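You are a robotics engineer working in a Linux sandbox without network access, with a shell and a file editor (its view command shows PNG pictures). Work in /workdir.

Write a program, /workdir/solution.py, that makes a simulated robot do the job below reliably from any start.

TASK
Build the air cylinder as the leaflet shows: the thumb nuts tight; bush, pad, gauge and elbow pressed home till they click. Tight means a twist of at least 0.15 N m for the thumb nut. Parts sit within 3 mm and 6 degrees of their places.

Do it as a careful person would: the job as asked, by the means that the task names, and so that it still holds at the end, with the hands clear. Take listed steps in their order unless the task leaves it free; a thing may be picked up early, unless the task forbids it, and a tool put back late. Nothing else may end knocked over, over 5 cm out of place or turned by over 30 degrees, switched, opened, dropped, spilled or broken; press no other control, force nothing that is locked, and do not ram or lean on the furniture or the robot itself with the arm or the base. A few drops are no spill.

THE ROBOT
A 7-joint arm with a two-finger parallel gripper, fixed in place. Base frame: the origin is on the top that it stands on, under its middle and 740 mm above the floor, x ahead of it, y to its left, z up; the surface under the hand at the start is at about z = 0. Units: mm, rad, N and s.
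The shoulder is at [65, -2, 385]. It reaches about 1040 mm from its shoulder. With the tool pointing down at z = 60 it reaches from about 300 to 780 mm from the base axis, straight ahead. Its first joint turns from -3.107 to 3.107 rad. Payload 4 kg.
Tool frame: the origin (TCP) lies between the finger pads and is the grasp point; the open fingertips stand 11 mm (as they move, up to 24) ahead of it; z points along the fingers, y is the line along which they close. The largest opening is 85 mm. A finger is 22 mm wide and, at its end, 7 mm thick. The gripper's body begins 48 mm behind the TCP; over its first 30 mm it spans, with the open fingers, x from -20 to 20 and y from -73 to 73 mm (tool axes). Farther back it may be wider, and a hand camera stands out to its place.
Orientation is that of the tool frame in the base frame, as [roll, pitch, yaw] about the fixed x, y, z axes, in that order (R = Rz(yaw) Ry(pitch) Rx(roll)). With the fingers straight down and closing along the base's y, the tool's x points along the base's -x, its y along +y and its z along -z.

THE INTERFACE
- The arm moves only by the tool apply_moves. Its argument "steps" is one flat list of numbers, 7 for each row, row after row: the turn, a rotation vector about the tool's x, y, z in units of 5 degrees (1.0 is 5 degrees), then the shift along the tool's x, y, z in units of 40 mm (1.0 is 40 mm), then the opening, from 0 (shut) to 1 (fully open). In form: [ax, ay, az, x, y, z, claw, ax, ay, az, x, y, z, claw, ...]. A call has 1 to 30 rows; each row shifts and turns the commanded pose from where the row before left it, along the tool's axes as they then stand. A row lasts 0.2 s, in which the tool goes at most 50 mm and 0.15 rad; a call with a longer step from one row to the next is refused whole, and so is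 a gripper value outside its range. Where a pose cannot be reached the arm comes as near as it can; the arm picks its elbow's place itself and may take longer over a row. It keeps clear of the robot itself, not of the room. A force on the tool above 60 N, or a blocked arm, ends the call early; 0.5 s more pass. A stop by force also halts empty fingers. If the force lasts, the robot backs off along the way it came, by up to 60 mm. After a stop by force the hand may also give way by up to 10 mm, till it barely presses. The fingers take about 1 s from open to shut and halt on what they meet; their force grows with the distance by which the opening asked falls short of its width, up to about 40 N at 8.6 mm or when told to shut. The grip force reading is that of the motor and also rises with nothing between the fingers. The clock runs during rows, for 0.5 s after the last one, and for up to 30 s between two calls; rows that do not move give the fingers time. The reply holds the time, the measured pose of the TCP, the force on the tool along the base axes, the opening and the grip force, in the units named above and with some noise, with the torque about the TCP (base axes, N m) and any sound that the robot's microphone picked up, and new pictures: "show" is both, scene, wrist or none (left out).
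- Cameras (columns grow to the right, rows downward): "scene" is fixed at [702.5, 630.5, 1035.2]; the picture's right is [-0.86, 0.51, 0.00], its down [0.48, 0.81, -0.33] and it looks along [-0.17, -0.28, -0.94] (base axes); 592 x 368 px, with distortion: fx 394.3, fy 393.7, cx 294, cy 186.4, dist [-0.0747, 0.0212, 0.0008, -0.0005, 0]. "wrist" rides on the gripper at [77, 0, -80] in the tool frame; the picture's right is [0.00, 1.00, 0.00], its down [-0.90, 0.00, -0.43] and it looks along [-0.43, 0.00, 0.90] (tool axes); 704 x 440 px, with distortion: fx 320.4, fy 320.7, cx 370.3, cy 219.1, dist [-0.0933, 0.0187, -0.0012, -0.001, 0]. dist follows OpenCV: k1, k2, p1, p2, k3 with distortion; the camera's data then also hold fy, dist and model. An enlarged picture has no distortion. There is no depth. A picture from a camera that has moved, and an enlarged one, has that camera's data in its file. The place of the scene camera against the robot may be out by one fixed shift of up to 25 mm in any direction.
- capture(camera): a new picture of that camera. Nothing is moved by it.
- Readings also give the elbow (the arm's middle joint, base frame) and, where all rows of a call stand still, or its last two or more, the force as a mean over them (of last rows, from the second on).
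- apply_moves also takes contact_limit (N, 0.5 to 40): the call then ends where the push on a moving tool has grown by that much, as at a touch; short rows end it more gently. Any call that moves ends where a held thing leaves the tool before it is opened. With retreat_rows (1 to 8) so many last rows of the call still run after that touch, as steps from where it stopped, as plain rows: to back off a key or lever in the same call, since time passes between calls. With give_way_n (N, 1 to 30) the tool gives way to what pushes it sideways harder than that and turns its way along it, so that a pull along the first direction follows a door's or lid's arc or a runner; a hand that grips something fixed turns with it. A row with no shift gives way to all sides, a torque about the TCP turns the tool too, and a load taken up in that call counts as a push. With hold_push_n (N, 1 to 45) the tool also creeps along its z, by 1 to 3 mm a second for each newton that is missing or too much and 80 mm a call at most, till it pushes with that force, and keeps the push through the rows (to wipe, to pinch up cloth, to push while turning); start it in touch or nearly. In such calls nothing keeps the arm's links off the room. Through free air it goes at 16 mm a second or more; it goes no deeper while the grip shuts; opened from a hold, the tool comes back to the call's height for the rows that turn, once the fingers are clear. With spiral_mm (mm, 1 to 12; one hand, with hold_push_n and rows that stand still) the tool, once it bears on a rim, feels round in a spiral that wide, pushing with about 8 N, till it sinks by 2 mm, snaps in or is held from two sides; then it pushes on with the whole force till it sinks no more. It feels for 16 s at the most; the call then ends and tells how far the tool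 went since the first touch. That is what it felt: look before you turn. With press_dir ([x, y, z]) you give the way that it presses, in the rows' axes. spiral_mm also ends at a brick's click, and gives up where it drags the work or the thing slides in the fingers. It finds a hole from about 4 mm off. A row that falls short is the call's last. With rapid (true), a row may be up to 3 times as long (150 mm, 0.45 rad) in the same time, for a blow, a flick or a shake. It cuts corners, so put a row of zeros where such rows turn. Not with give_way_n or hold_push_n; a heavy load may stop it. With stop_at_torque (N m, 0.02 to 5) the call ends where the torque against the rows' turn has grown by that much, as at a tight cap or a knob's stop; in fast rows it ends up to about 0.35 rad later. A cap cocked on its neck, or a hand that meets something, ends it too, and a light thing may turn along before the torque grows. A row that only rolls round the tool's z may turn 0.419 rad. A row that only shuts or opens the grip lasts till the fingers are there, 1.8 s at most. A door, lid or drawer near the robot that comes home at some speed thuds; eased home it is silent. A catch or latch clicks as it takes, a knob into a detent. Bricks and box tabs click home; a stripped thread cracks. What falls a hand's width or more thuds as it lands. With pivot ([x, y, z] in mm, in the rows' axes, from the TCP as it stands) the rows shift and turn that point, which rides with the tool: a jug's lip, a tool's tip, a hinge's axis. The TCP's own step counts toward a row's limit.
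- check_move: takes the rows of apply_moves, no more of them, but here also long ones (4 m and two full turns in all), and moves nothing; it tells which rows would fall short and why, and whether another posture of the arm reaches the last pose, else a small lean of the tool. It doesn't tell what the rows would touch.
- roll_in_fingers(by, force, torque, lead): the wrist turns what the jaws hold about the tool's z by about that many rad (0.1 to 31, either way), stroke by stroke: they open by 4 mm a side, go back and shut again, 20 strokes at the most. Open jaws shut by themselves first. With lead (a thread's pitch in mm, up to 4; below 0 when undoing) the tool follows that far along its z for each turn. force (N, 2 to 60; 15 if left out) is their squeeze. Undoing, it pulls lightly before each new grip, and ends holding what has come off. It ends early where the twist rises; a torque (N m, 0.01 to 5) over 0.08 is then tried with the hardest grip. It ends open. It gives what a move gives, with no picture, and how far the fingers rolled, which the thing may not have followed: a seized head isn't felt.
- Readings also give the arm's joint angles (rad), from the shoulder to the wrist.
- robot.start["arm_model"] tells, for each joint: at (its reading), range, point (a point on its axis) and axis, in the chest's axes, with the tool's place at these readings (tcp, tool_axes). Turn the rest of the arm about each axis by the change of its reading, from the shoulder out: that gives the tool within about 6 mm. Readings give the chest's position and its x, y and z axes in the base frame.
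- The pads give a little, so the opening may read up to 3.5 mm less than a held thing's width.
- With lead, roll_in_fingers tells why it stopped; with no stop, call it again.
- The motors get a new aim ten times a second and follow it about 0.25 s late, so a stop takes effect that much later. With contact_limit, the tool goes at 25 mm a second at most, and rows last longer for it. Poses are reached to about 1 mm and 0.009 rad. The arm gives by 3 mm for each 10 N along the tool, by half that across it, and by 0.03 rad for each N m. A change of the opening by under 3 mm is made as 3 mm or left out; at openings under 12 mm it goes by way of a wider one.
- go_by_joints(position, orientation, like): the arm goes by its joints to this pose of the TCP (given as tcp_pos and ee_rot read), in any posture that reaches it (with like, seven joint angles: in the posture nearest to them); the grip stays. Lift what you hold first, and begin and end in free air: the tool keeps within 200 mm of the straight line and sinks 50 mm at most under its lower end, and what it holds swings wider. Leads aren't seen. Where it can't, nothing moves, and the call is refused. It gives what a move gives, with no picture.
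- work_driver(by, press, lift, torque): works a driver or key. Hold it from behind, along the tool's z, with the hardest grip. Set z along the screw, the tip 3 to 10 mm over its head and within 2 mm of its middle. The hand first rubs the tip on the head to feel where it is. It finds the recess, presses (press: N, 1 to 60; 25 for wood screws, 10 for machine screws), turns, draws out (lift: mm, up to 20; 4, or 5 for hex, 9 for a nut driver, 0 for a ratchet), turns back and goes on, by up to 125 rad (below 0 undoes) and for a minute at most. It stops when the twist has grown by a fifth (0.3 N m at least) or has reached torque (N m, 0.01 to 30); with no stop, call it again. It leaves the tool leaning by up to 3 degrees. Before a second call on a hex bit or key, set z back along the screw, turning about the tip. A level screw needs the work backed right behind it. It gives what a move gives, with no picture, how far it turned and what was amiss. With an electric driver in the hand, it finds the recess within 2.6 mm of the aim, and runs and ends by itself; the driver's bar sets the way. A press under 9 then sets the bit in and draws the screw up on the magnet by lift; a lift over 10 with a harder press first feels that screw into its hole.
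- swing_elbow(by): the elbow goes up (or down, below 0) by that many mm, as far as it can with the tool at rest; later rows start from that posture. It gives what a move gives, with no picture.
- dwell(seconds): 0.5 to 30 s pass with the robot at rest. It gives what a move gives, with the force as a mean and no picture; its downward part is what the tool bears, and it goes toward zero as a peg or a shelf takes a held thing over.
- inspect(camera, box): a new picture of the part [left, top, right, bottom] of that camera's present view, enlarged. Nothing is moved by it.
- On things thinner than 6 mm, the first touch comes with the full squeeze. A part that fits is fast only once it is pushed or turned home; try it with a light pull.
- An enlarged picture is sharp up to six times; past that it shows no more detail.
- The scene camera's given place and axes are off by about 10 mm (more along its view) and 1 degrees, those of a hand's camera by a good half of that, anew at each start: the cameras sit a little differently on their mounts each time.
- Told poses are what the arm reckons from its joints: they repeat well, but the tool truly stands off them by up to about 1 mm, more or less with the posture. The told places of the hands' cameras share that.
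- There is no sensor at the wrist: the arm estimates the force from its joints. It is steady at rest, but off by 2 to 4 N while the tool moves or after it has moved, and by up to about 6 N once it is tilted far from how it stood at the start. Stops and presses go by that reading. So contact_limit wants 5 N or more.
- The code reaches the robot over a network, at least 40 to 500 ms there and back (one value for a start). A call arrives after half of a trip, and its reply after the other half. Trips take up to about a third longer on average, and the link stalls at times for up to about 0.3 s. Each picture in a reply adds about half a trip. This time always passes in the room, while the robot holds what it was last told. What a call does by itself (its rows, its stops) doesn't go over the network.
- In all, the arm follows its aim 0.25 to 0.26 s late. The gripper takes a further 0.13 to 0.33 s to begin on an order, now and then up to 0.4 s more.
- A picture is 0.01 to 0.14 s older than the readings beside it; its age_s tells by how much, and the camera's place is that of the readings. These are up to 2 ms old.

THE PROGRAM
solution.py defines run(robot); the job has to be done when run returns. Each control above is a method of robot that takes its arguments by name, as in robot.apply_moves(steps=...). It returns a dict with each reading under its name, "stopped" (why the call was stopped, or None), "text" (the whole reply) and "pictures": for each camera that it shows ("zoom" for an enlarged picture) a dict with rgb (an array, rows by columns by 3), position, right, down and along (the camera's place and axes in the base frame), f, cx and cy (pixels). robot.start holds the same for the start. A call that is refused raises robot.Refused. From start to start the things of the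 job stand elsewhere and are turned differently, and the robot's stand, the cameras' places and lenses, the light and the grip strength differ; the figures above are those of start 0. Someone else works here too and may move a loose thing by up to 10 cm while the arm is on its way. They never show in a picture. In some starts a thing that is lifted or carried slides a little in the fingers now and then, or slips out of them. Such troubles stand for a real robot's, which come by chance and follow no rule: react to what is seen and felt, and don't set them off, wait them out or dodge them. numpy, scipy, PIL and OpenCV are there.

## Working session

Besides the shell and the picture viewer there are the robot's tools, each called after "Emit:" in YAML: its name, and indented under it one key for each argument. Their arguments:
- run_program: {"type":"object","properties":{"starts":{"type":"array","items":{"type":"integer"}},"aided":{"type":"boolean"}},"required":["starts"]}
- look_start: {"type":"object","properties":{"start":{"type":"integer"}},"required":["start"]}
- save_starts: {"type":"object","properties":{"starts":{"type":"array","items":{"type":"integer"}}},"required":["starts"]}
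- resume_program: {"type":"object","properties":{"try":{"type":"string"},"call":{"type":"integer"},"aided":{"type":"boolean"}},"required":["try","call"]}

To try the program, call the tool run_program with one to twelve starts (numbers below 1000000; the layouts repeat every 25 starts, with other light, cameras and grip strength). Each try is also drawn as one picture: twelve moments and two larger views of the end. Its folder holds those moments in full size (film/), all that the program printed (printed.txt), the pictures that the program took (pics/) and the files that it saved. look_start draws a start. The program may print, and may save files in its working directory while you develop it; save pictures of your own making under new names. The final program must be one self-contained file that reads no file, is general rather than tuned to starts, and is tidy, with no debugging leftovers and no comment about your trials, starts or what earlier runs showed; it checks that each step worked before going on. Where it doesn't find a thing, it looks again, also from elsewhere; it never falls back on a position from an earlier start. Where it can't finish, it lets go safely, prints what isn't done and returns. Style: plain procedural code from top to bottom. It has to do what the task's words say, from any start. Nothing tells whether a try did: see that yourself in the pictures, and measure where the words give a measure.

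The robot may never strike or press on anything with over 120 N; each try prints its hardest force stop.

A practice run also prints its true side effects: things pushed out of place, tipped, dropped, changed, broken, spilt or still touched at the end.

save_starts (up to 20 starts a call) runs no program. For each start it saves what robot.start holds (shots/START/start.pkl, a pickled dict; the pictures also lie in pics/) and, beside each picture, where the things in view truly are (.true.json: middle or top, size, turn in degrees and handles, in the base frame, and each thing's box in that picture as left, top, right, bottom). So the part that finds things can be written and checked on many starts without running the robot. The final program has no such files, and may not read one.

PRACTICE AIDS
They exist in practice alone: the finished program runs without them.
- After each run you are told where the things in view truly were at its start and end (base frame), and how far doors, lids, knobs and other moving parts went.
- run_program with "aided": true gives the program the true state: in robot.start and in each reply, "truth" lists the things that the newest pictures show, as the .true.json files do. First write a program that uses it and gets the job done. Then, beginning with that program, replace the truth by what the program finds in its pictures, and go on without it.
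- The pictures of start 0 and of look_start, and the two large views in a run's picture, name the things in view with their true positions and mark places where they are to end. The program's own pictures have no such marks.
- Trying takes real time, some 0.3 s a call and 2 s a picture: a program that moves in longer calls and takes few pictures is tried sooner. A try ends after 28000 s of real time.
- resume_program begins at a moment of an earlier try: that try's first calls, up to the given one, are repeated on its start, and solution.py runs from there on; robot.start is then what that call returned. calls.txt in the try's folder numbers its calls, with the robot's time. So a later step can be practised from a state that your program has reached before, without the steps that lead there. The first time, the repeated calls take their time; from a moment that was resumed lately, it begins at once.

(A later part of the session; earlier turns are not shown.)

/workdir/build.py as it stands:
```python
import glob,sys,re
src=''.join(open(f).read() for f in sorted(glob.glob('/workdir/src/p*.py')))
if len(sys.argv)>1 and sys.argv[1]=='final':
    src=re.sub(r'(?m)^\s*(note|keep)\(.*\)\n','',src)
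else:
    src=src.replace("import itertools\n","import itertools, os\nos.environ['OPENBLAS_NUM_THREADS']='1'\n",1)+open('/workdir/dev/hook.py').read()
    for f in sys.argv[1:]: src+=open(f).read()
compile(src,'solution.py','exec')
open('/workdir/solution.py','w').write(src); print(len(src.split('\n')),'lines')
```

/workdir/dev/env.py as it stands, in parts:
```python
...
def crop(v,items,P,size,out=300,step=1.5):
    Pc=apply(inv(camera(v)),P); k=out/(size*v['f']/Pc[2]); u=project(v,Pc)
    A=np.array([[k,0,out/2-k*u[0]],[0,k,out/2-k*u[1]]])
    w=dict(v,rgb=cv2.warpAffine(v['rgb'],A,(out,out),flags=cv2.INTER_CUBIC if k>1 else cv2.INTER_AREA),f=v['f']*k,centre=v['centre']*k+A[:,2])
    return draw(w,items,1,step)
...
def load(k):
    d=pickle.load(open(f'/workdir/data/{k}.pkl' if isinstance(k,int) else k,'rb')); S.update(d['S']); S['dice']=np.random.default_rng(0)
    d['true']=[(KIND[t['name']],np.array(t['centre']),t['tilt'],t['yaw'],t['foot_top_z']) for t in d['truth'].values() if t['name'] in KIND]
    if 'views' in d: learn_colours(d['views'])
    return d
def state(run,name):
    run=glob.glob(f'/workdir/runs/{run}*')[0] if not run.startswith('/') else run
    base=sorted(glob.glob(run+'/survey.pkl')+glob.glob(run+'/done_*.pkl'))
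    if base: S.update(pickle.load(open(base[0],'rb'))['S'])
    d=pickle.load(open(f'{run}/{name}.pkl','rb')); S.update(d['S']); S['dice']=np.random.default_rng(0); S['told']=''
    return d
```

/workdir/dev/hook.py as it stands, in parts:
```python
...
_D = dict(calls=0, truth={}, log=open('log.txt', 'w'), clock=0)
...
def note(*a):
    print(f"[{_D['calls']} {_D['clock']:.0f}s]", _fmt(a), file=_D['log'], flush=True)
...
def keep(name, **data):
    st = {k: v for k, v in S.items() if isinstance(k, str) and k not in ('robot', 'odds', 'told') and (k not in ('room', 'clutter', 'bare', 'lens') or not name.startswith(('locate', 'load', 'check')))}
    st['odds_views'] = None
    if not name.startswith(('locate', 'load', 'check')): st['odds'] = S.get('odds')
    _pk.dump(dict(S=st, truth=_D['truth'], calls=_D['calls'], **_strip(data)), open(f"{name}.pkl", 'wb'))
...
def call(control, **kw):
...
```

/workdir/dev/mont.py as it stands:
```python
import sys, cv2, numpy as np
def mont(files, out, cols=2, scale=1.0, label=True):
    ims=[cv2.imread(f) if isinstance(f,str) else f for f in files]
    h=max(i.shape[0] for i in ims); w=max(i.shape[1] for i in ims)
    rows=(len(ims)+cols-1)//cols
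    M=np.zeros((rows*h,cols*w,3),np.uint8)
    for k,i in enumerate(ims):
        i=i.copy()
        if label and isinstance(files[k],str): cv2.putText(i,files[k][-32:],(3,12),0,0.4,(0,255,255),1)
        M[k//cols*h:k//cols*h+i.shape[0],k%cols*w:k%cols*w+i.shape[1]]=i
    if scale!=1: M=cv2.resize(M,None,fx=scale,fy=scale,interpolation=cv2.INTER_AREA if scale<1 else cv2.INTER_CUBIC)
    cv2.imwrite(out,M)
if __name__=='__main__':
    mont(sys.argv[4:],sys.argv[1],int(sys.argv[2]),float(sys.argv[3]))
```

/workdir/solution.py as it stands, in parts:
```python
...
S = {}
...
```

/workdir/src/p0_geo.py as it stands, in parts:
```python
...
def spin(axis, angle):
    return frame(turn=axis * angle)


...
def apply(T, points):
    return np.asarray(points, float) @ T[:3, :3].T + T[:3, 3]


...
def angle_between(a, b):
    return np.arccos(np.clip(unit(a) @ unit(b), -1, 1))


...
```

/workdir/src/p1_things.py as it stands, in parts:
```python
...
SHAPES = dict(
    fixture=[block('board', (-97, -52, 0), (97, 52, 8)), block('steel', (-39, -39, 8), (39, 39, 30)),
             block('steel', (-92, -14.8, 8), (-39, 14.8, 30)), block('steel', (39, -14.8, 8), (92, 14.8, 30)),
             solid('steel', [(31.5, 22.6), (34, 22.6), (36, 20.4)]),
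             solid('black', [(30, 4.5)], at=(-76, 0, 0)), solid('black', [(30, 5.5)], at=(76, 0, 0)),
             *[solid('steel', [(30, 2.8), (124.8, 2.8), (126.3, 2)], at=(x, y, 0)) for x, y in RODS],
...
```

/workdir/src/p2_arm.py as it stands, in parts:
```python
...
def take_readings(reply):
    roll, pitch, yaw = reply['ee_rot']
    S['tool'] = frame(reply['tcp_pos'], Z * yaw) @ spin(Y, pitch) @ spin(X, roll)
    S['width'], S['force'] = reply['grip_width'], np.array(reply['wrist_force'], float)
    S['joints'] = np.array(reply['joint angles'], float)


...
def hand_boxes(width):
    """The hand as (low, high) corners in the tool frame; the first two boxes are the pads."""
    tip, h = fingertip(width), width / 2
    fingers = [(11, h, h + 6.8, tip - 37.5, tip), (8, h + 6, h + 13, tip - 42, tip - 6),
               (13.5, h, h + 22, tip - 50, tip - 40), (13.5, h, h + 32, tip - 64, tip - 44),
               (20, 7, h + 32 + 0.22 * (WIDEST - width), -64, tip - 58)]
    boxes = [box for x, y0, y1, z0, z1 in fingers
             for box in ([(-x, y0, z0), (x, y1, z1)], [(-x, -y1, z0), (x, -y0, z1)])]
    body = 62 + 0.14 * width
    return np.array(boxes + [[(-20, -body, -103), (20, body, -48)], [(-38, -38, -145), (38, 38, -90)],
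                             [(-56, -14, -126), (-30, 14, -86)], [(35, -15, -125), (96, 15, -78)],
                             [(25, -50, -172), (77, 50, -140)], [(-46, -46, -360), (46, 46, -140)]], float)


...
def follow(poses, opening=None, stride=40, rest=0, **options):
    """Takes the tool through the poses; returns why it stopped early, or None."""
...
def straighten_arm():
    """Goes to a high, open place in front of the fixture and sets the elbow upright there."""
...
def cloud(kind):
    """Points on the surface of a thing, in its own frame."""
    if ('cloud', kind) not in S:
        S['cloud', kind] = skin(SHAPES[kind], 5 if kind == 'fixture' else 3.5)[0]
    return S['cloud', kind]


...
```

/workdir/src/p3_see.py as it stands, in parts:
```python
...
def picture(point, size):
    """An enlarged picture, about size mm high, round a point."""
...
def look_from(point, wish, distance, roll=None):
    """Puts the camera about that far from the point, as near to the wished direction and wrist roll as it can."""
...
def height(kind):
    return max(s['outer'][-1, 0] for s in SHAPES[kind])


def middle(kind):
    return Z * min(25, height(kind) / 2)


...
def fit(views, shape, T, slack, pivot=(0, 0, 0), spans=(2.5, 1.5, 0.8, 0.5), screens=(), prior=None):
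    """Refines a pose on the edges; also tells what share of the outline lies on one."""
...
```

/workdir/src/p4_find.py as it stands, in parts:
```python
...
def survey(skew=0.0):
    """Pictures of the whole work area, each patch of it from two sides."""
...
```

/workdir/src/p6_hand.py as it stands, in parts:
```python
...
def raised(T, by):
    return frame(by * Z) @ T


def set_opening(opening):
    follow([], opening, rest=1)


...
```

```bash
cd /workdir && grep -v "limit\|swivel\|elbow \[" runs/021_start0/log.txt | tail -40 | cut -c1-220; echo ----; grep -v "limit\|swivel\|elbow \[" runs/021_start4/log.txt | tail -75 | cut -c1-200; cat dev/env.py; ls runs/021_start4
```

```text
[54 156s]   at [520.6 132.8  -0.4] tilt 0.14 low -0.41 moved [ 0.3  0.3 -0.4]
[54 156s] plan seat 0.99 [0, 0]
[56 162s] pick barrel agree 0.62 merit 0.42 shift [-0.1 -0.2 -0.4] open 68
[59 169s] gripped 59.20 of 54 off [-0.3  0.4 -0. ] 36.90
[63 183s] locate barrel 140.00 [0.76, 0.68, 0.58]
[67 192s] locate barrel 340 [1.16, 1.11, 1.05]
[67 192s]   at [521.  132.5   0. ] tilt 0.41 low 0.01 moved [ 0.4 -0.5  0.4]
[71 204s] locate barrel 140.00 [1.15, 1.08]
[71 204s]   at [520.9 132.3  -0.8] tilt 0.24 low -0.84 moved [-0.  -0.3 -0.8]
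[71 204s] plan seat 0.99 [0, 0]
[73 207s] pick barrel agree 0.62 merit 0.41 shift [-0.3 -0.4 -0.4] open 68
[76 214s] gripped 59.50 of 54 off [-0.2  0.1 -0.2] 37.30
[80 228s] locate barrel 140.00 [0.73, 0.73, 0.36]
[84 238s] locate barrel 340 [1.12, 1.11, 0.8]
[84 238s]   at [521.  132.3  -0.2] tilt 0.35 low -0.23 moved [ 0.  -0.1  0.6]
[88 250s] locate barrel 140.00 [1.18, 1.1]
[88 250s]   at [520.7 132.1  -0.3] tilt 0.11 low -0.33 moved [-0.3 -0.3 -0.1]
[88 250s] plan seat 0.99 [0, 0]
[90 253s] pick barrel agree 0.62 merit 0.44 shift [ 0.2 -0.1 -0.5] open 68
[93 260s] gripped 59.20 of 54 off [-0.4  0.5 -0.2] 37.20
[97 274s] locate barrel 140.00 [0.8, 0.7, 0.63]
[101 283s] locate barrel 340 [1.15, 1.14, 1.1]
[101 283s]   at [521.2 132.1  -0.1] tilt 0.49 low -0.09 moved [ 0.5 -0.2  0.4]
[105 295s] locate barrel 140.00 [1.2, 1.16]
[105 295s]   at [521.  132.1  -0.5] tilt 0.12 low -0.51 moved [-0.2  0.  -0.2]
[105 295s] plan seat 0.99 [0, 0]
[107 299s] pick barrel agree 0.62 merit 0.41 shift [ 0.  -0.3 -0.4] open 68
[110 306s] gripped 59.50 of 54 off [-0.3 -0.   0.3] 36.50
[112 309s] Traceback (most recent call last):
  File "solution.py", line 1516, in run
    _run(robot)
    ~~~~^^^^^^^
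  File "solution.py", line 1478, in run
    fit_part(kind)
    ~~~~~~~~^^^^^^
  File "solution.py", line 1467, in fit_part
    raise RuntimeError('gave up')
RuntimeError: gave up

[112 309s] end real 363.74 cpu 66.03
----
[63 176s] load barrel 0.72 0.72 shift [ 0.3 -0.2  0. ] turn [-0.  -1.7 -0. ] w 53.60
[66 180s] load barrel 0.72 0.67 shift [ 0.1 -0.1 -0. ] turn [ 0. -0. -0.] w 53.60
[66 180s] drift [ 0.2  0.3 -0.1] 0.75
[69 184s] lined [-0.4 -0.1 -0. ] F [-1.7 -0.6 -2. ]
[70 186s] lowered to 29.96 of 30 off [-0.5 -0.2] F [-2.   0.4  5. ]
[81 202s] locate piston 201.00 [1.53, 1.49]
[81 202s]   at [255.6 205.2   8.8] tilt 0.01 low 8.77 moved [-0.4  0.2  0.3]
[81 202s] plan seat 1.65 [0, 0]
[83 207s] pick piston agree 0.67 merit 0.80 shift [ 0.3  0.2 -0.3] open 26
[86 212s] gripped 11.90 of 12 off [0.1 0.1 0.4] 43.80
[89 216s] load piston 0.71 0.65 shift [-1.  -0.4  1.6] turn [ 0.5  0.8 -0. ] w 11.90
[93 220s] load piston 0.68 0.64 shift [ 0.3  0.  -0.4] turn [ 0.  -0.1 -0. ] w 11.90
[93 220s] drift [ 0.3  0.1 -0.3] 0.53
[95 223s] lined [-0.1  0.   0.1] F [ 0.5 -1.1  0.3]
[96 227s] lowered to 35.21 of 36 off [-0.8 -0.2] F [-0.1  0.2  0.6]
[107 248s] locate tube 90.00 [1.72, 1.7]
[107 248s]   at [216.9 455.4  -0.1] tilt 5.44 low -1.01 moved [-0.5  0.9  0.8]
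[107 248s] plan seat 2.76 [20, 15]
[109 256s] pick tube agree 0.52 merit 0.65 shift [-0.4  0.9 -0.2] open 39
[112 261s] gripped 24.10 of 25 off [ 0.5  0.1 -0.7] 43.40
[119 275s] load tube 0.61 0.62 shift [-3.7 -0.7  4.4] turn [ 0.3  7.2 -0.1] w 24.10
[119 275s] drift [-0.   0.2  0.2] 0.62
[121 277s] lined [-0.2  0.2 -0.2] F [-1.  -1.5  1.2]
[122 282s] lowered to 90.51 of 91 off [ 0.4 -0.3] F [-1.3 -1.3  1.8]
[133 300s] locate ring 80.00 [2.05, 2.02, 1.98]
[133 300s]   at [149.2 446.8  -0.1] tilt 1.18 low -0.12 moved [-0.1  0.2  0. ]
[133 300s] plan seat 2.41 [0, 0]
[135 304s] pick ring agree 0.93 merit 0.88 shift [-0.   0.2 -0.1] open 37
[138 309s] gripped 22.90 of 23 off [ 0.3  0.2 -0.5] 43.80
[144 318s] load ring 0.79 0.81 shift [-1.4 -0.4  2.5] turn [ 0.1  3.1 -0. ] w 22.90
[144 318s] drift [0.4 0.3 0. ] 0.70
[147 322s] lined [0.3 0.2 0.2] F [-1.3  0.7  1.1]
[148 325s] lowered to 98.95 of 100 off [-1.1 -0.9] F [ 0.  -1.6  3.5]
[159 346s] locate spring 112.50 [1.4, 1.37]
[159 346s]   at [439.5 431.7   0. ] tilt 1.06 low 0.54 moved [1.1 0.2 0.5]
[159 346s] plan seat 3.05 [0, 0]
[162 359s] pick spring agree 0.61 merit 0.78 shift [-1.5  0.3 -0.4] open 47
[165 364s] gripped 32.50 of 33 off [0.3 0.  0.3] 43.90
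[171 375s] load spring 0.76 0.79 shift [-2.2 -0.2  4.9] turn [ 0.4 -0.9  0. ] w 32.50
[171 375s] drift [0.4 0.1 0.3] 0.61
[173 378s] lined [-0.5  0.1 -0.3] F [-0.4 -1.7  2.2]
[174 383s] lowered to 67.85 of 69 off [ 0.1 -1.2] F [ 0.1 -2.6  1.1]
[185 405s] locate cap 104.00 [1.87, 1.84]
[185 405s]   at [600.5  11.3  -0.4] tilt 0.31 low -0.43 moved [-0.   0.2 -0.2]
[185 405s] plan seat 1.27 [0, 0]
[187 416s] pick cap agree 0.82 merit 0.79 shift [ 0.  -0.1 -0.6] open 44
[190 421s] gripped 29.90 of 30 off [ 0.  -0.4 -0. ] 44.20
[193 427s] load cap 0.85 0.85 shift [ 0.6 -0.3  0.4] turn [ 0.2 -0.4 -0.3] w 29.90
[195 429s] load cap 0.82 0.82 shift [ 0.1 -0.  -0.1] turn [ 0.   0.1 -0. ] w 29.90
[195 429s] drift [-0.   0.2 -0.6] 0.58
[198 433s] lined [1.3 0.4 0.6] F [ 0.2  0.3 -3.1]
[199 435s]   < apply_moves stopped in row 8: the force on the tool changed by as much as was asked; the commanded pose now lies on the row's line, as far along as the tool got q [ 0.4  0.7 -0.4  1.8  
[199 435s] lowered to 94.31 of 94 off [-0.6  0.6] F [1.1 0.9 0.9]
[210 456s] locate nut 91.00 [1.85, 1.81, 1.25]
[210 456s]   at [556.3 105.1  -0.5] tilt 0.95 low -0.51 moved [-0.1  0.4  0.3]
[210 456s] plan seat 1.81 [0, 0]
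[212 459s] pick nut agree 0.79 merit 0.84 shift [-0.1  0.2 -0.2] open 36.40
[215 464s] gripped 22.00 of 22.40 off [-0.2 -0.1  0.4] 44.10
[221 472s] load nut 0.85 0.84 shift [-1.4 -0.5  3.4] turn [ 0.  -0.5 -0. ] w 22.00
[221 472s] drift [0.5 0.1 1. ] 0.77
[224 476s] lined [-0.2  0.4 -1. ] F [1.4 0.  0.3]
[225 477s]   < apply_moves stopped in row 4: the force on the tool changed by as much as was asked; the commanded pose now lies on the row's line, as far along as the tool got q [ 0.3  0.6 -0.4  1.9  
[225 477s] lowered to 121.18 of 116 off [0.1 0.7] F [ 1.5 -1.6  2.5]
[225 477s] Traceback (most recent call last):
  File "solution.py", line 1516, in run
    _run(robot)
    ~~~~^^^^^^^
  File "solution.py", line 1478, in run
    fit_part(kind)
    ~~~~~~~~^^^^^^
  File "solution.py", line 1461, in fit_part
    raise RuntimeError('stop')
RuntimeError: stop

[225 477s] end real 570.75 cpu 51.25
import sys,pickle,glob,json,time,os
sys.path.insert(0,'/workdir/dev')
for _f in sorted(glob.glob('/workdir/src/p*.py')): exec(compile(open(_f).read(),_f,'exec'))
from mont import mont
np.set_printoptions(suppress=True,precision=2,linewidth=170)
def note(*a): pass
S['dice']=np.random.default_rng(0)
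def draw(v,items,k=1,step=1.5,img=None):
    im=cv2.resize(v['rgb'][...,::-1].copy(),None,fx=k,fy=k,interpolation=cv2.INTER_CUBIC) if img is None else img
    for shape,T,*col in items:
        C=inv(camera(v))@T
        P,_=outline(shape,inv(C)[:3,3],step)
        for u in (project(v,apply(C,P))+.5)*k-.5:
            if abs(u).max()<4000: cv2.circle(im,(int(u[0]*16),int(u[1]*16)),9,col[0] if col else (255,0,255),-1,cv2.LINE_AA,4)
    return im
def crop(v,items,P,size,out=300,step=1.5):
    Pc=apply(inv(camera(v)),P); k=out/(size*v['f']/Pc[2]); u=project(v,Pc)
    A=np.array([[k,0,out/2-k*u[0]],[0,k,out/2-k*u[1]]])
    w=dict(v,rgb=cv2.warpAffine(v['rgb'],A,(out,out),flags=cv2.INTER_CUBIC if k>1 else cv2.INTER_AREA),f=v['f']*k,centre=v['centre']*k+A[:,2])
    return draw(w,items,1,step)
KIND={'clear barrel':'barrel','piston':'piston','stop tube':'tube','bumper ring':'ring','return spring':'spring','front cap':'cap','thumb nut':'nut','guide bush':'bush','rod pad':'pad','small gauge':'gauge','port elbow':'elbow'}
def load(k):
    d=pickle.load(open(f'/workdir/data/{k}.pkl' if isinstance(k,int) else k,'rb')); S.update(d['S']); S['dice']=np.random.default_rng(0)
    d['true']=[(KIND[t['name']],np.array(t['centre']),t['tilt'],t['yaw'],t['foot_top_z']) for t in d['truth'].values() if t['name'] in KIND]
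    if 'views' in d: learn_colours(d['views'])
    return d
def state(run,name):
    run=glob.glob(f'/workdir/runs/{run}*')[0] if not run.startswith('/') else run
    base=sorted(glob.glob(run+'/survey.pkl')+glob.glob(run+'/done_*.pkl'))
    if base: S.update(pickle.load(open(base[0],'rb'))['S'])
    d=pickle.load(open(f'{run}/{name}.pkl','rb')); S.update(d['S']); S['dice']=np.random.default_rng(0); S['told']=''
    return d
calls.txt
check_barrel.pkl
check_cap.pkl
check_piston.pkl
check_ring.pkl
check_spring.pkl
check_tube.pkl
done_barrel77.pkl
done_cap206.pkl
done_piston103.pkl
done_ring155.pkl
done_spring181.pkl
done_tube129.pkl
film
film.png
in_barrel70.pkl
in_cap199.pkl
in_nut225.pkl
in_piston96.pkl
in_ring148.pkl
in_spring174.pkl
in_tube122.pkl
load119.pkl
load144.pkl
load171.pkl
load193.pkl
load195.pkl
load221.pkl
load63.pkl
load66.pkl
load89.pkl
load93.pkl
locate107.pkl
locate133.pkl
locate159.pkl
locate185.pkl
locate210.pkl
locate53.pkl
locate81.pkl
log.txt
pics
printed.txt
solution.py
survey.pkl
```

View /workdir/start0/pics/000_scene.png

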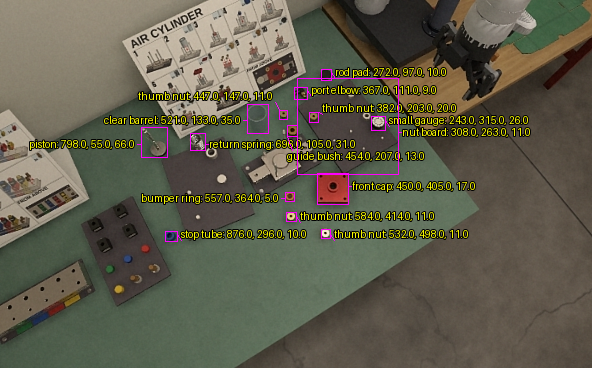

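```bash
cd /workdir && ls runs/021_start0/pics | tail -30 | tr '\n' ' '; sed -n 50,64p runs/021_start0/calls.txt | cut -c1-200; python3 - <<'E'
import pickle
for k in range(25):
    d=pickle.load(open(f'/workdir/data/{k}.pkl','rb'))
    print(k,[t['size'] for t in d['truth'].values() if t['name']=='clear barrel'],end=' ')
E
cat runs/021_start0/printed.txt | tail -5 | cut -c1-300
```

```text
091_zoom.json 091_zoom.png 094_zoom.json 094_zoom.png 096_zoom.json 096_zoom.png 105_zoom.json 105_zoom.png 107_zoom.json 107_zoom.png 109_zoom.json 109_zoom.png 112_zoom.json 112_zoom.png 114_zoom.json 114_zoom.png 116_zoom.json 116_zoom.png 125_zoom.json 125_zoom.png 127_zoom.json 127_zoom.png 129_zoom.json 129_zoom.png 132_zoom.json 132_zoom.png 134_zoom.json 134_zoom.png 136_zoom.json 136_zoom.png 50 121.7 s inspect
51 150.8 s apply_moves
52 151.3 s inspect
53 156.1 s apply_moves
54 156.6 s inspect
55 162.4 s apply_moves
56 162.9 s inspect
57 164.7 s apply_moves
58 167.0 s apply_moves
59 169.2 s apply_moves
60 170.9 s apply_moves
61 172.3 s apply_moves
62 182.6 s apply_moves
63 183.2 s inspect
64 187.3 s apply_moves
0 [[54.0, 54.0, 70.0]] 1 [[54.0, 54.0, 70.0]] 2 [[54.0, 54.0, 70.0]] 3 [[54.0, 54.0, 70.0]] 4 [[54.0, 54.0, 70.0]] 5 [[54.0, 54.0, 70.0]] 6 [[54.0, 54.0, 70.0]] 7 [[54.0, 54.0, 70.0]] 8 [[54.0, 54.0, 70.0]] 9 [[54.0, 54.0, 70.0]] 10 [[54.0, 54.0, 70.0]] 11 [[54.0, 54.0, 70.0]] 12 [[54.0, 54.0, 70.0]] 13 [[54.0, 54.0, 70.0]] 14 [[54.0, 54.0, 70.0]] 15 [[54.0, 54.0, 70.0]] 16 [[54.0, 54.0, 70.0]]  File "solution.py", line 1467, in fit_part
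    raise RuntimeError('gave up')
RuntimeError: gave up
Traceback (most recent call last):
  File "<stdin>", line 3, in <module>
FileNotFoundError: [Errno 2] No such file or directory: '/workdir/data/17.pkl'
```

```bash
cd /workdir && ls runs/021_start0/pics | grep png | tr '\n' ' '; ls runs/021_start0/film; cat dev/mont.py; python3 - <<'E'
import cv2,glob,numpy as np
fs=sorted(glob.glob('/workdir/runs/021_start0/pics/*.png'))
fs=[f for f in fs if f.split('/')[-1][:3] in ('076','074','072','071','069','073','075','070','067','065')]
print(fs)
E
```

```text
000_scene.png 000_wrist.png 003_zoom.png 010_zoom.png 013_zoom.png 016_zoom.png 019_zoom.png 023_zoom.png 026_zoom.png 029_zoom.png 031_zoom.png 034_zoom.png 036_zoom.png 039_zoom.png 041_zoom.png 044_zoom.png 047_zoom.png 050_zoom.png 052_zoom.png 055_zoom.png 057_zoom.png 060_zoom.png 062_zoom.png 065_zoom.png 067_zoom.png 070_zoom.png 072_zoom.png 075_zoom.png 084_zoom.png 086_zoom.png 088_zoom.png 091_zoom.png 094_zoom.png 096_zoom.png 105_zoom.png 107_zoom.png 109_zoom.png 112_zoom.png 114_zoom.png 116_zoom.png 125_zoom.png 127_zoom.png 129_zoom.png 132_zoom.png 134_zoom.png 136_zoom.png 00_0s.png
01_18s.png
02_35s.png
03_50s.png
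04_73s.png
05_94s.png
06_118s.png
07_172s.png
08_204s.png
09_228s.png
10_274s.png
11_309s.png
import sys, cv2, numpy as np
def mont(files, out, cols=2, scale=1.0, label=True):
    ims=[cv2.imread(f) if isinstance(f,str) else f for f in files]
    h=max(i.shape[0] for i in ims); w=max(i.shape[1] for i in ims)
    rows=(len(ims)+cols-1)//cols
    M=np.zeros((rows*h,cols*w,3),np.uint8)
    for k,i in enumerate(ims):
        i=i.copy()
        if label and isinstance(files[k],str): cv2.putText(i,files[k][-32:],(3,12),0,0.4,(0,255,255),1)
        M[k//cols*h:k//cols*h+i.shape[0],k%cols*w:k%cols*w+i.shape[1]]=i
    if scale!=1: M=cv2.resize(M,None,fx=scale,fy=scale,interpolation=cv2.INTER_AREA if scale<1 else cv2.INTER_CUBIC)
    cv2.imwrite(out,M)
if __name__=='__main__':
    mont(sys.argv[4:],sys.argv[1],int(sys.argv[2]),float(sys.argv[3]))
['/workdir/runs/021_start0/pics/065_zoom.png', '/workdir/runs/021_start0/pics/067_zoom.png', '/workdir/runs/021_start0/pics/070_zoom.png', '/workdir/runs/021_start0/pics/072_zoom.png', '/workdir/runs/021_start0/pics/075_zoom.png']
```

```bash
cd /workdir && python3 dev/mont.py /tmp/m.png 2 0.8 runs/021_start0/pics/072_zoom.png runs/021_start0/pics/075_zoom.png runs/021_start0/pics/084_zoom.png runs/021_start0/film/07_172s.png
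```

```text
(no output)
```

View /tmp/m.png

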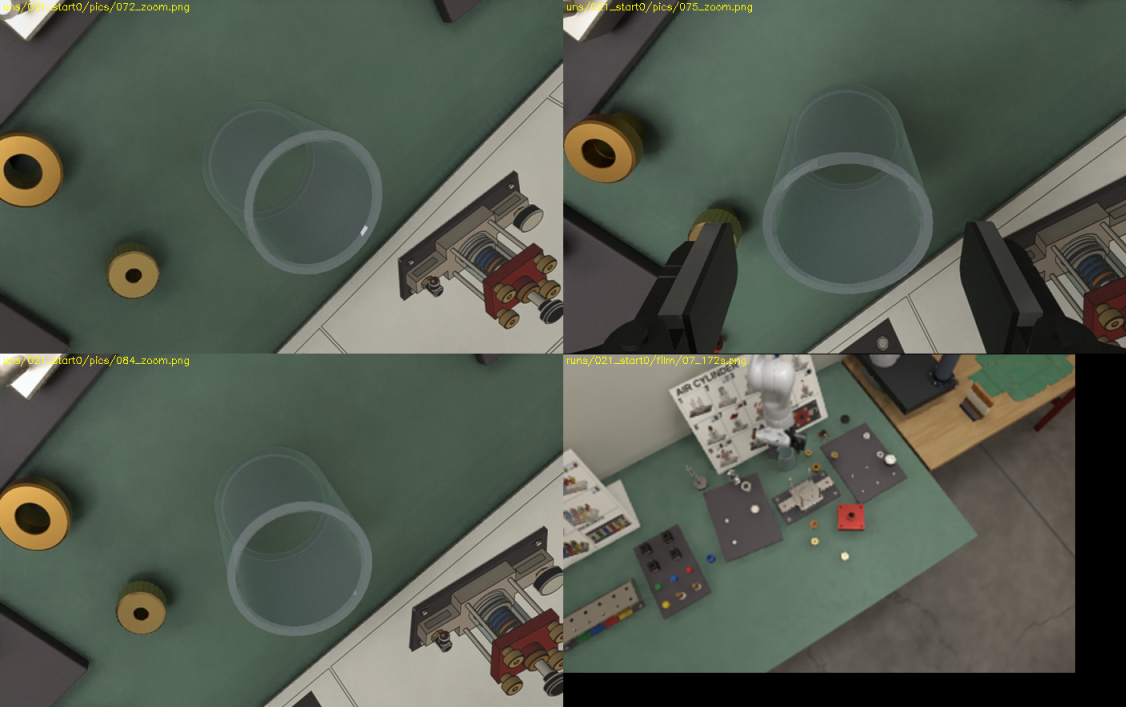

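```bash
cd /workdir && grep -v "limit\|swivel\|elbow \[" runs/021_start4/log.txt | grep -n "barrel" | cut -c1-200 | head; cat > dev/res.py <<'E'

def _resume(robot, path):
    S.clear()
    run_ = path.rsplit('/', 1)[0]
    S.update(_pk.load(open(run_ + '/survey.pkl', 'rb'))['S']) if os.path.exists(run_ + '/survey.pkl') else None
    d = _pk.load(open(path, 'rb'))
    S.update({k: v for k, v in d['S'].items() if v is not None or k == 'held'})
    S.update(robot=robot, told='')
    _D['calls'] = d['calls']
    take_readings(robot.start)
    return d
def _brief(r):
    return ' '.join(l for l in r['text'].split('\n') if l.split(':')[0] not in ('ee_rot','joint angles','elbow','chest position','chest axes') and not l.startswith('truth'))[:700]
E
cat > /tmp/x.py <<'E'
def _run(robot):
    d = _resume(robot, '/workdir/runs/021_start0/survey.pkl')
    note(S['tool'], S['width'])
    for o in (62, 57, 54, 50, 40, 0):
        set_opening(o); note(o, _brief(_D['reply']))
    call('capture', camera='wrist'); call('inspect', camera='scene', box=[200, 60, 330, 160])
    follow([raised(S['tool'], 10)], rest=2);  note(_brief(_D['reply']))
E
python3 build.py dev/res.py /tmp/x.py
```

```text
26:[49 117s] stock barrel 1.26 [405.6  52.3  24.1] 2.17
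27:[53 150s] locate barrel 140.00 [1.15, 1.15]
31:[55 157s] pick barrel agree 0.69 merit 0.50 shift [-0.5 -0.3 -0.9] open 68
36:[63 176s] load barrel 0.72 0.72 shift [ 0.3 -0.2  0. ] turn [-0.  -1.7 -0. ] w 53.60
37:[66 180s] load barrel 0.72 0.67 shift [ 0.1 -0.1 -0. ] turn [ 0. -0. -0.] w 53.60
1540 lines
```

Emit:
resume_program:
  try: "021_start0"
  call: 58

```text
start 0: the program ran to its end; ended at 179 s after 9 calls; force stops 0; side effects: ac barrel is still touched; picture: runs/022_start0/film.png
truly, at the start (base frame, mm): clear barrel middle [521.0, 133.0, 35.0], turned -90.0 degrees; piston middle [798.0, 55.0, 66.0], turned -43.0 degrees; stop tube middle [876.0, 296.0, 10.0], turned 59.0 degrees; bumper ring middle [557.0, 364.0, 5.0], turned 72.0 degrees; return spring middle [696.0, 105.0, 31.0], turned -17.0 degrees; front cap middle [450.0, 405.0, 17.0], turned -122.0 degrees; thumb nut middle [532.0, 498.0, 11.0], turned -58.0 degrees; thumb nut middle [584.0, 414.0, 11.0], turned 93.0 degrees; thumb nut middle [382.0, 203.0, 20.0], turned -153.0 degrees; thumb nut middle [447.0, 147.0, 11.0], turned -96.0 degrees; guide bush middle [454.0, 207.0, 13.0], turned 7.0 degrees; rod pad middle [272.0, 97.0, 10.0], turned 77.0 degrees; small gauge middle [243.0, 315.0, 26.0], turned -80.0 degrees; port elbow middle [367.0, 111.0, 9.0], turned -49.0 degrees; nut board middle [308.0, 263.0, 11.0], turned 180.0 degrees
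truly, at the end (base frame, mm): clear barrel middle [521.0, 132.0, 45.0], turned -90.0 degrees; piston middle [798.0, 55.0, 66.0], turned -43.0 degrees; stop tube middle [876.0, 296.0, 10.0], turned 59.0 degrees; bumper ring middle [557.0, 364.0, 5.0], turned 72.0 degrees; return spring middle [696.0, 105.0, 31.0], turned -17.0 degrees; front cap middle [450.0, 405.0, 17.0], turned -122.0 degrees; thumb nut middle [532.0, 498.0, 11.0], turned -58.0 degrees; thumb nut middle [584.0, 414.0, 11.0], turned 93.0 degrees; thumb nut middle [382.0, 203.0, 20.0], turned -153.0 degrees; thumb nut middle [447.0, 147.0, 11.0], turned -96.0 degrees; guide bush middle [454.0, 207.0, 13.0], turned 7.0 degrees; rod pad middle [272.0, 97.0, 10.0], turned 77.0 degrees; small gauge middle [243.0, 315.0, 26.0], turned -80.0 degrees; port elbow middle [367.0, 111.0, 9.0], turned -49.0 degrees; air cylinder leaflet middle [524.0, -42.0, 133.0], turned -180.0 degrees; piston board middle [733.0, 222.0, 14.0], turned 172.0 degrees
```

```bash
cd /workdir && cut -c1-420 runs/022_start0/log.txt; ls runs/022_start0/pics; python3 dev/mont.py /tmp/m.png 2 0.8 $(ls runs/022_start0/pics/*.png | tail -2)
```

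```text
[50 0s] [[  0.7   0.7  -0.  520.8]
 [  0.7  -0.7   0.  132.2]
 [  0.   -0.   -1.   33.9]
 [  0.    0.    0.    1. ]] 68.40
[51 169s] 62 clock: 168.6 tcp_pos: [520.9, 132.3, 34.2] wrist_force: [-1.3, 1.6, -0.7] mean force: [-1.41, 1.61, -0.59] torque: [-0.22, -0.25, 0.05] grip_width: 62.4 finger_force: 0.0 joints allow a turn about the tool's z of: [4.538, -3.491]
[52 170s] 57 clock: 170.0 tcp_pos: [520.9, 132.3, 34.3] wrist_force: [-1.6, 1.5, -0.2] mean force: [-1.41, 1.62, -0.43] torque: [-0.22, -0.26, 0.06] grip_width: 59.5 finger_force: 17.1 joints allow a turn about the tool's z of: [4.538, -3.491]
[53 172s] 54 clock: 171.7 tcp_pos: [520.9, 132.3, 34.4] wrist_force: [-1.4, 1.6, -0.4] mean force: [-1.43, 1.55, -0.28] torque: [-0.2, -0.27, 0.05] grip_width: 59.2 finger_force: 21.6 joints allow a turn about the tool's z of: [4.538, -3.491]
[54 174s] 50 clock: 173.5 tcp_pos: [520.8, 132.1, 34.5] wrist_force: [-1.5, 1.6, -0.2] mean force: [-1.37, 1.63, -0.28] torque: [-0.24, -0.28, 0.05] grip_width: 59.2 finger_force: 37.1 joints allow a turn about the tool's z of: [4.538, -3.491]
[55 175s] 40 clock: 174.8 tcp_pos: [520.8, 132.1, 34.5] wrist_force: [-1.5, 1.8, 0.0] mean force: [-1.38, 1.67, -0.09] torque: [-0.26, -0.26, 0.05] grip_width: 59.2 finger_force: 36.6 joints allow a turn about the tool's z of: [4.538, -3.491]
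[56 176s] 0 clock: 176.1 tcp_pos: [520.8, 132.1, 34.6] wrist_force: [-1.3, 1.8, 0.0] mean force: [-1.37, 1.69, 0.09] torque: [-0.24, -0.26, 0.05] grip_width: 59.2 finger_force: 36.3 joints allow a turn about the tool's z of: [4.538, -3.491]
[59 179s] clock: 179.2 tcp_pos: [520.6, 132.2, 44.3] wrist_force: [-1.2, 1.0, -1.9] mean force: [-1.2, 1.03, -1.68] torque: [-0.16, -0.18, 0.02] grip_width: 58.8 finger_force: 36.2 joints allow a turn about the tool's z of: [4.538, -3.491]
[59 179s] end real 19.12 cpu 0.56
086_wrist.json
086_wrist.png
087_zoom.json
087_zoom.png
```

View /tmp/m.png

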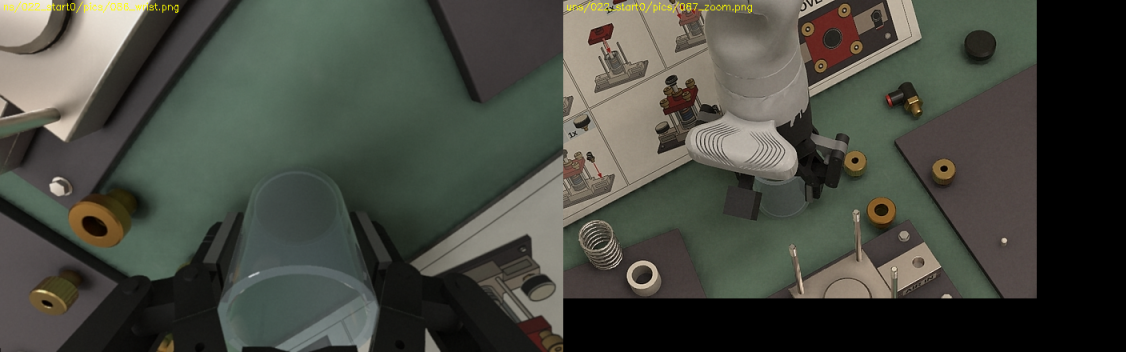

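```bash
cd /workdir && python3 - <<'E'
import re
p='src/p2_arm.py'; s=open(p).read()
s=s.replace("(13.5, h, h + 32, tip - 64, tip - 44),","(13.5, np.clip(7, h - 9, h), h + 32, tip - 64, tip - 44),")
open(p,'w').write(s)
import pickle
d=pickle.load(open('/workdir/data/4.pkl','rb'))
for t in d['truth'].values(): print(t['name'],t['size'],t['centre'],t.get('tilt'),t.get('foot_top_z'))
E
cat > /tmp/x.py <<'E'
def _run(robot):
    d = _resume(robot, '/workdir/runs/021_start4/survey.pkl')
    straighten_arm()
    seen=set()
    for t in S['things'][1:]:
        if t['kind'] in seen: continue
        seen.add(t['kind']); views=[]
        point = apply(t['pose'], Z * height(t['kind']) / 2)
        for a, sl in ((0,1.2),(1.3,0.7),(2.6,1.2),(3.9,0.7),(5.2,1.2)):
            if look_from(point, Z + sl * spin(Z, a)[:3,0], 150+0.5*height(t['kind'])):
                views.append(picture(point, 25 + np.ptp(cloud(t['kind']),axis=0).max()*1.2))
        keep('locate_'+t['kind'], views=views, kind=t['kind'], pose=t['pose'])
E
python3 build.py dev/res.py /tmp/x.py; sed -n 48,52p runs/021_start4/calls.txt
```

```text
clear barrel [54.0, 54.0, 70.0] [407.0, 53.0, 35.0] 0 [0.0, 70.0]
piston [45.0, 45.0, 131.0] [256.0, 206.0, 75.0] 0 [9.0, 140.0]
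stop tube [25.0, 25.0, 20.0] [218.0, 455.0, 10.0] 0 [0.0, 20.0]
bumper ring [23.0, 23.0, 10.0] [150.0, 448.0, 5.0] 0 [0.0, 10.0]
return spring [33.0, 33.0, 43.0] [439.0, 432.0, 22.0] 0 [0.0, 43.0]
front cap [80.0, 80.0, 34.0] [601.0, 12.0, 17.0] 0 [0.0, 34.0]
thumb nut [22.0, 22.0, 21.0] [481.0, 192.0, 11.0] 0 [0.0, 21.0]
thumb nut [22.0, 22.0, 21.0] [677.0, 280.0, 20.0] 0 [9.0, 30.0]
thumb nut [22.0, 22.0, 21.0] [517.0, 385.0, 11.0] 0 [0.0, 21.0]
thumb nut [22.0, 22.0, 21.0] [557.0, 106.0, 11.0] 0 [0.0, 21.0]
guide bush [28.0, 28.0, 25.0] [351.0, 322.0, 21.0] 0 [8.0, 33.0]
rod pad [32.0, 32.0, 20.0] [572.0, 433.0, 10.0] 0 [0.0, 20.0]
small gauge [36.0, 36.0, 34.0] [744.0, 343.0, 17.0] 0 [0.0, 34.0]
port elbow [19.0, 27.0, 37.0] [704.0, 213.0, 18.0] 86 [4.0, 31.0]
piston board [184.0, 244.0, 27.0] [198.0, 287.0, 14.0] 0 [0.0, 27.0]
air cylinder leaflet [420.0, 193.0, 265.0] [409.0, 589.0, 133.0] 0 [0.0, 265.0]
nut board [184.0, 244.0, 21.0] [642.0, 287.0, 11.0] 0 [0.0, 21.0]
banded coaster [95.0, 95.0, 12.0] [1095.0, 258.0, 52.0] 90 [4.0, 99.0]
solenoid coil [24.0, 28.0, 26.0] [-81.0, 317.0, 22.0] 0 [9.0, 35.0]
coil board [152.0, 244.0, 21.0] [-45.0, 287.0, 11.0] 0 [0.0, 21.0]
red coil cap [19.0, 19.0, 14.0] [5.0, 255.0, 16.0] 0 [9.0, 23.0]
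1545 lines
48 116.7 s apply_moves
49 116.9 s inspect
50 144.8 s apply_moves
51 145.1 s inspect
52 149.9 s apply_moves
```

Emit:
resume_program:
  try: "021_start4"
  call: 49

```text
start 4: the program ran to its end; ended at 429 s after 77 calls; force stops 0; side effects: none; picture: runs/023_start4/film.png
truly, at the start (base frame, mm): clear barrel middle [407.0, 53.0, 35.0], turned -34.0 degrees; piston middle [256.0, 206.0, 75.0], turned 138.0 degrees; stop tube middle [218.0, 455.0, 10.0], turned -1.0 degrees; bumper ring middle [150.0, 448.0, 5.0], turned -165.0 degrees; return spring middle [439.0, 432.0, 22.0], turned -142.0 degrees; front cap middle [601.0, 12.0, 17.0], turned 80.0 degrees; thumb nut middle [481.0, 192.0, 11.0], turned 140.0 degrees; thumb nut middle [677.0, 280.0, 20.0], turned 70.0 degrees; thumb nut middle [517.0, 385.0, 11.0], turned -130.0 degrees; thumb nut middle [557.0, 106.0, 11.0], turned 106.0 degrees; guide bush middle [351.0, 322.0, 21.0], turned -37.0 degrees; rod pad middle [572.0, 433.0, 10.0], turned -156.0 degrees; small gauge middle [744.0, 343.0, 17.0], turned -63.0 degrees; port elbow middle [704.0, 213.0, 18.0], turned 68.0 degrees; piston board middle [198.0, 287.0, 14.0], turned 0.0 degrees; air cylinder leaflet middle [409.0, 589.0, 133.0], turned -1.0 degrees
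truly, at the end (base frame, mm): clear barrel middle [407.0, 53.0, 35.0], turned -34.0 degrees; piston middle [256.0, 206.0, 75.0], turned 138.0 degrees; bumper ring middle [150.0, 448.0, 5.0], turned -165.0 degrees; return spring middle [439.0, 432.0, 22.0], turned -142.0 degrees; front cap middle [601.0, 12.0, 17.0], turned 80.0 degrees; thumb nut middle [481.0, 192.0, 11.0], turned 140.0 degrees; thumb nut middle [677.0, 280.0, 20.0], turned 70.0 degrees; thumb nut middle [517.0, 385.0, 11.0], turned -130.0 degrees; thumb nut middle [557.0, 106.0, 11.0], turned 106.0 degrees; guide bush middle [351.0, 322.0, 21.0], turned -37.0 degrees; rod pad middle [572.0, 433.0, 10.0], turned -156.0 degrees; small gauge middle [744.0, 343.0, 17.0], turned -63.0 degrees; port elbow middle [704.0, 213.0, 18.0], turned 68.0 degrees; piston board middle [198.0, 287.0, 14.0], turned 0.0 degrees; air cylinder leaflet middle [409.0, 589.0, 133.0], turned -1.0 degrees; red coil cap middle [5.0, 255.0, 16.0], turned 0.0 degrees
```

```bash
cd /workdir && cat > dev/j1.py <<'E'
exec(open('/workdir/dev/env.py').read())
state('021_start4','survey')
ims=[]
for kind in sys.argv[1:]:
    d=state('023_start4','locate_'+kind); views=d['views']
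    T=d['pose']
    T,a=fit(views,SHAPES[kind],T,(3,3,3,.1,.1,.1),middle(kind))
    print(kind,len(views),T[:3,3],np.degrees(angle_between(T[:3,2],Z)),a)
    for v in views[:4]:
        ims.append(crop(v,[(SHAPES[kind],T)],apply(T,Z*height(kind)/2),np.ptp(cloud(kind),axis=0).max()*1.45,380,2.0))
    while len(ims)%4: ims.append(ims[-1]*0)
mont(ims,'/tmp/m.png',4)
E
python3 dev/j1.py tube ring nut
```

```text
tube 5 [217.95 454.71  -0.67] 0.9589918635269626 0.7011872
ring 5 [149.05 447.23  -0.05] 1.6408580089386058 0.7648006
nut 1 [554.72 108.66  -2.71] 1.0461323460746523 0.7789909
```

View /tmp/m.png

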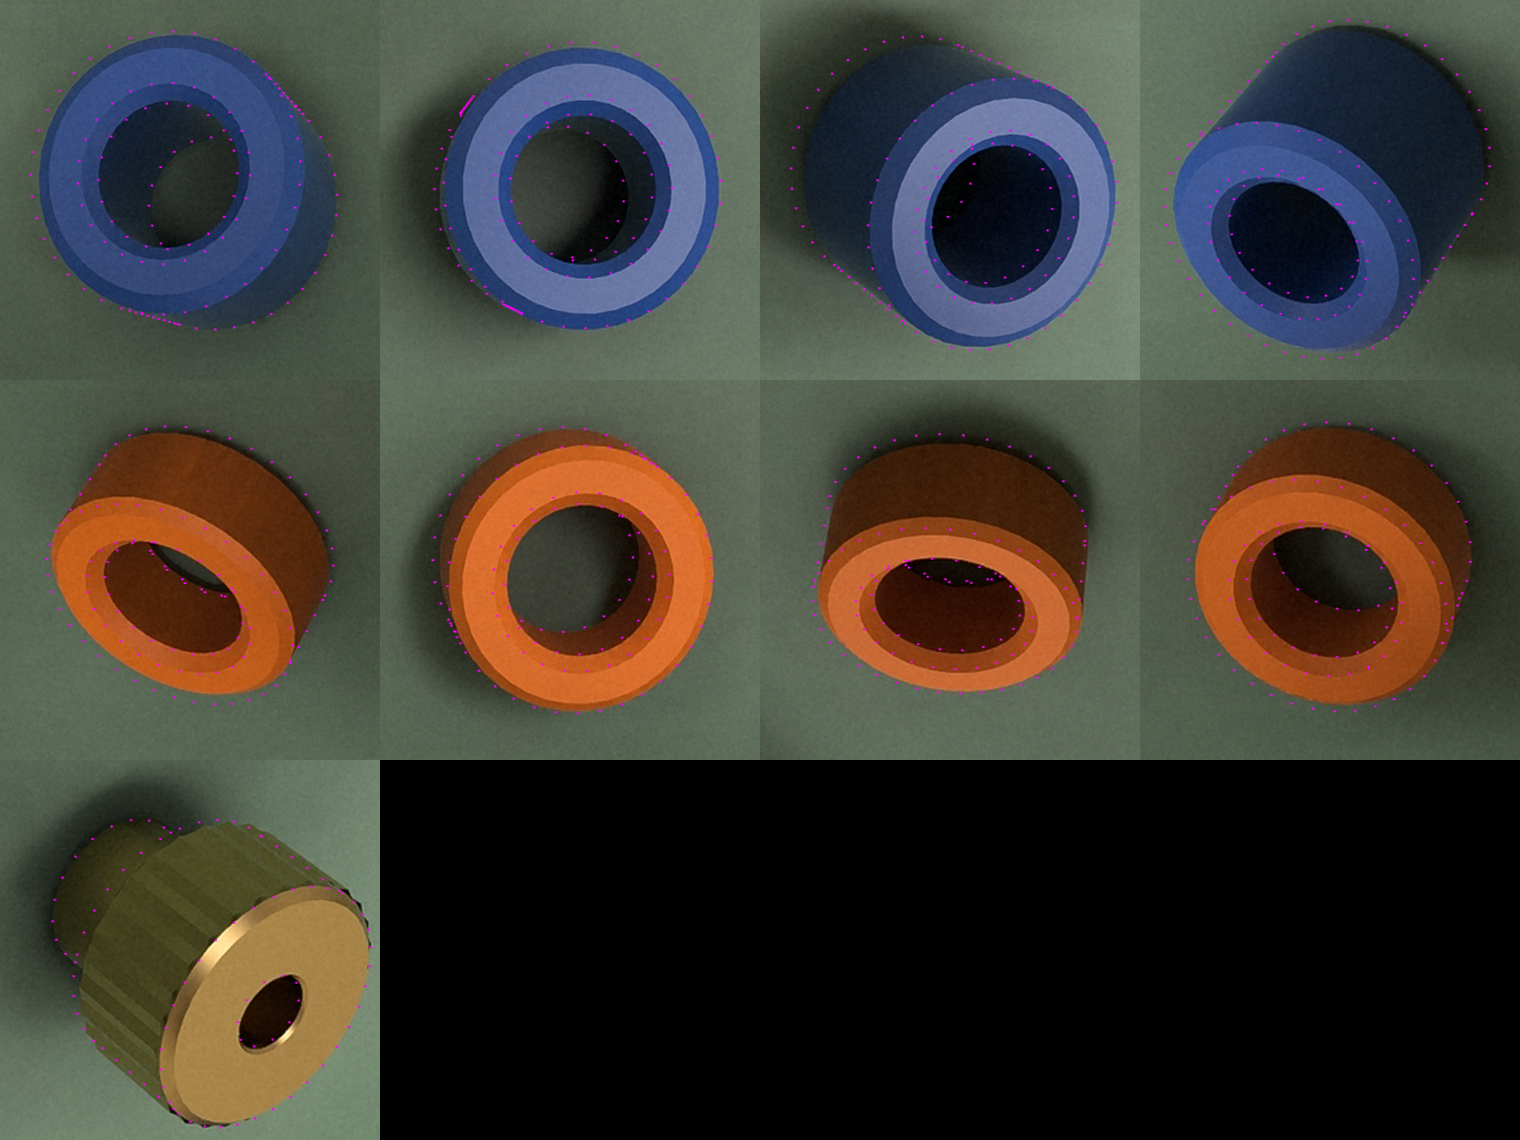

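```bash
cd /workdir && python3 dev/j1.py bush pad gauge elbow && python3 -c "
import cv2; i=cv2.imread('/tmp/m.png'); cv2.imwrite('/tmp/m.png',cv2.resize(i,None,fx=.9,fy=.9,interpolation=cv2.INTER_AREA))"; grep -v "limit\|swivel\|elbow \[" runs/023_start4/log.txt | cut -c1-150 | head; grep -c "limit" runs/023_start4/log.txt;  grep -c "swivel" runs/023_start4/log.txt
```

```text
bush 2 [349.91 321.25   7.26] 1.7577821671670628 0.8254024
pad 5 [571.46 432.26   0.14] 1.3354937544528582 0.6876136
gauge 5 [743.37 342.67   0.27] 0.9835266565036231 0.7592666
elbow 0 [686.71 221.09  15.55] 82.20771706205673 0.0
[50 123s]   < go_by_joints None q [ 0.5  0.4  0.   1.4 -0.   1.3 -2.7] F [2.4 0.  0.2] | 
[126 429s] end real 504.61 cpu 279.52
4247
739
```

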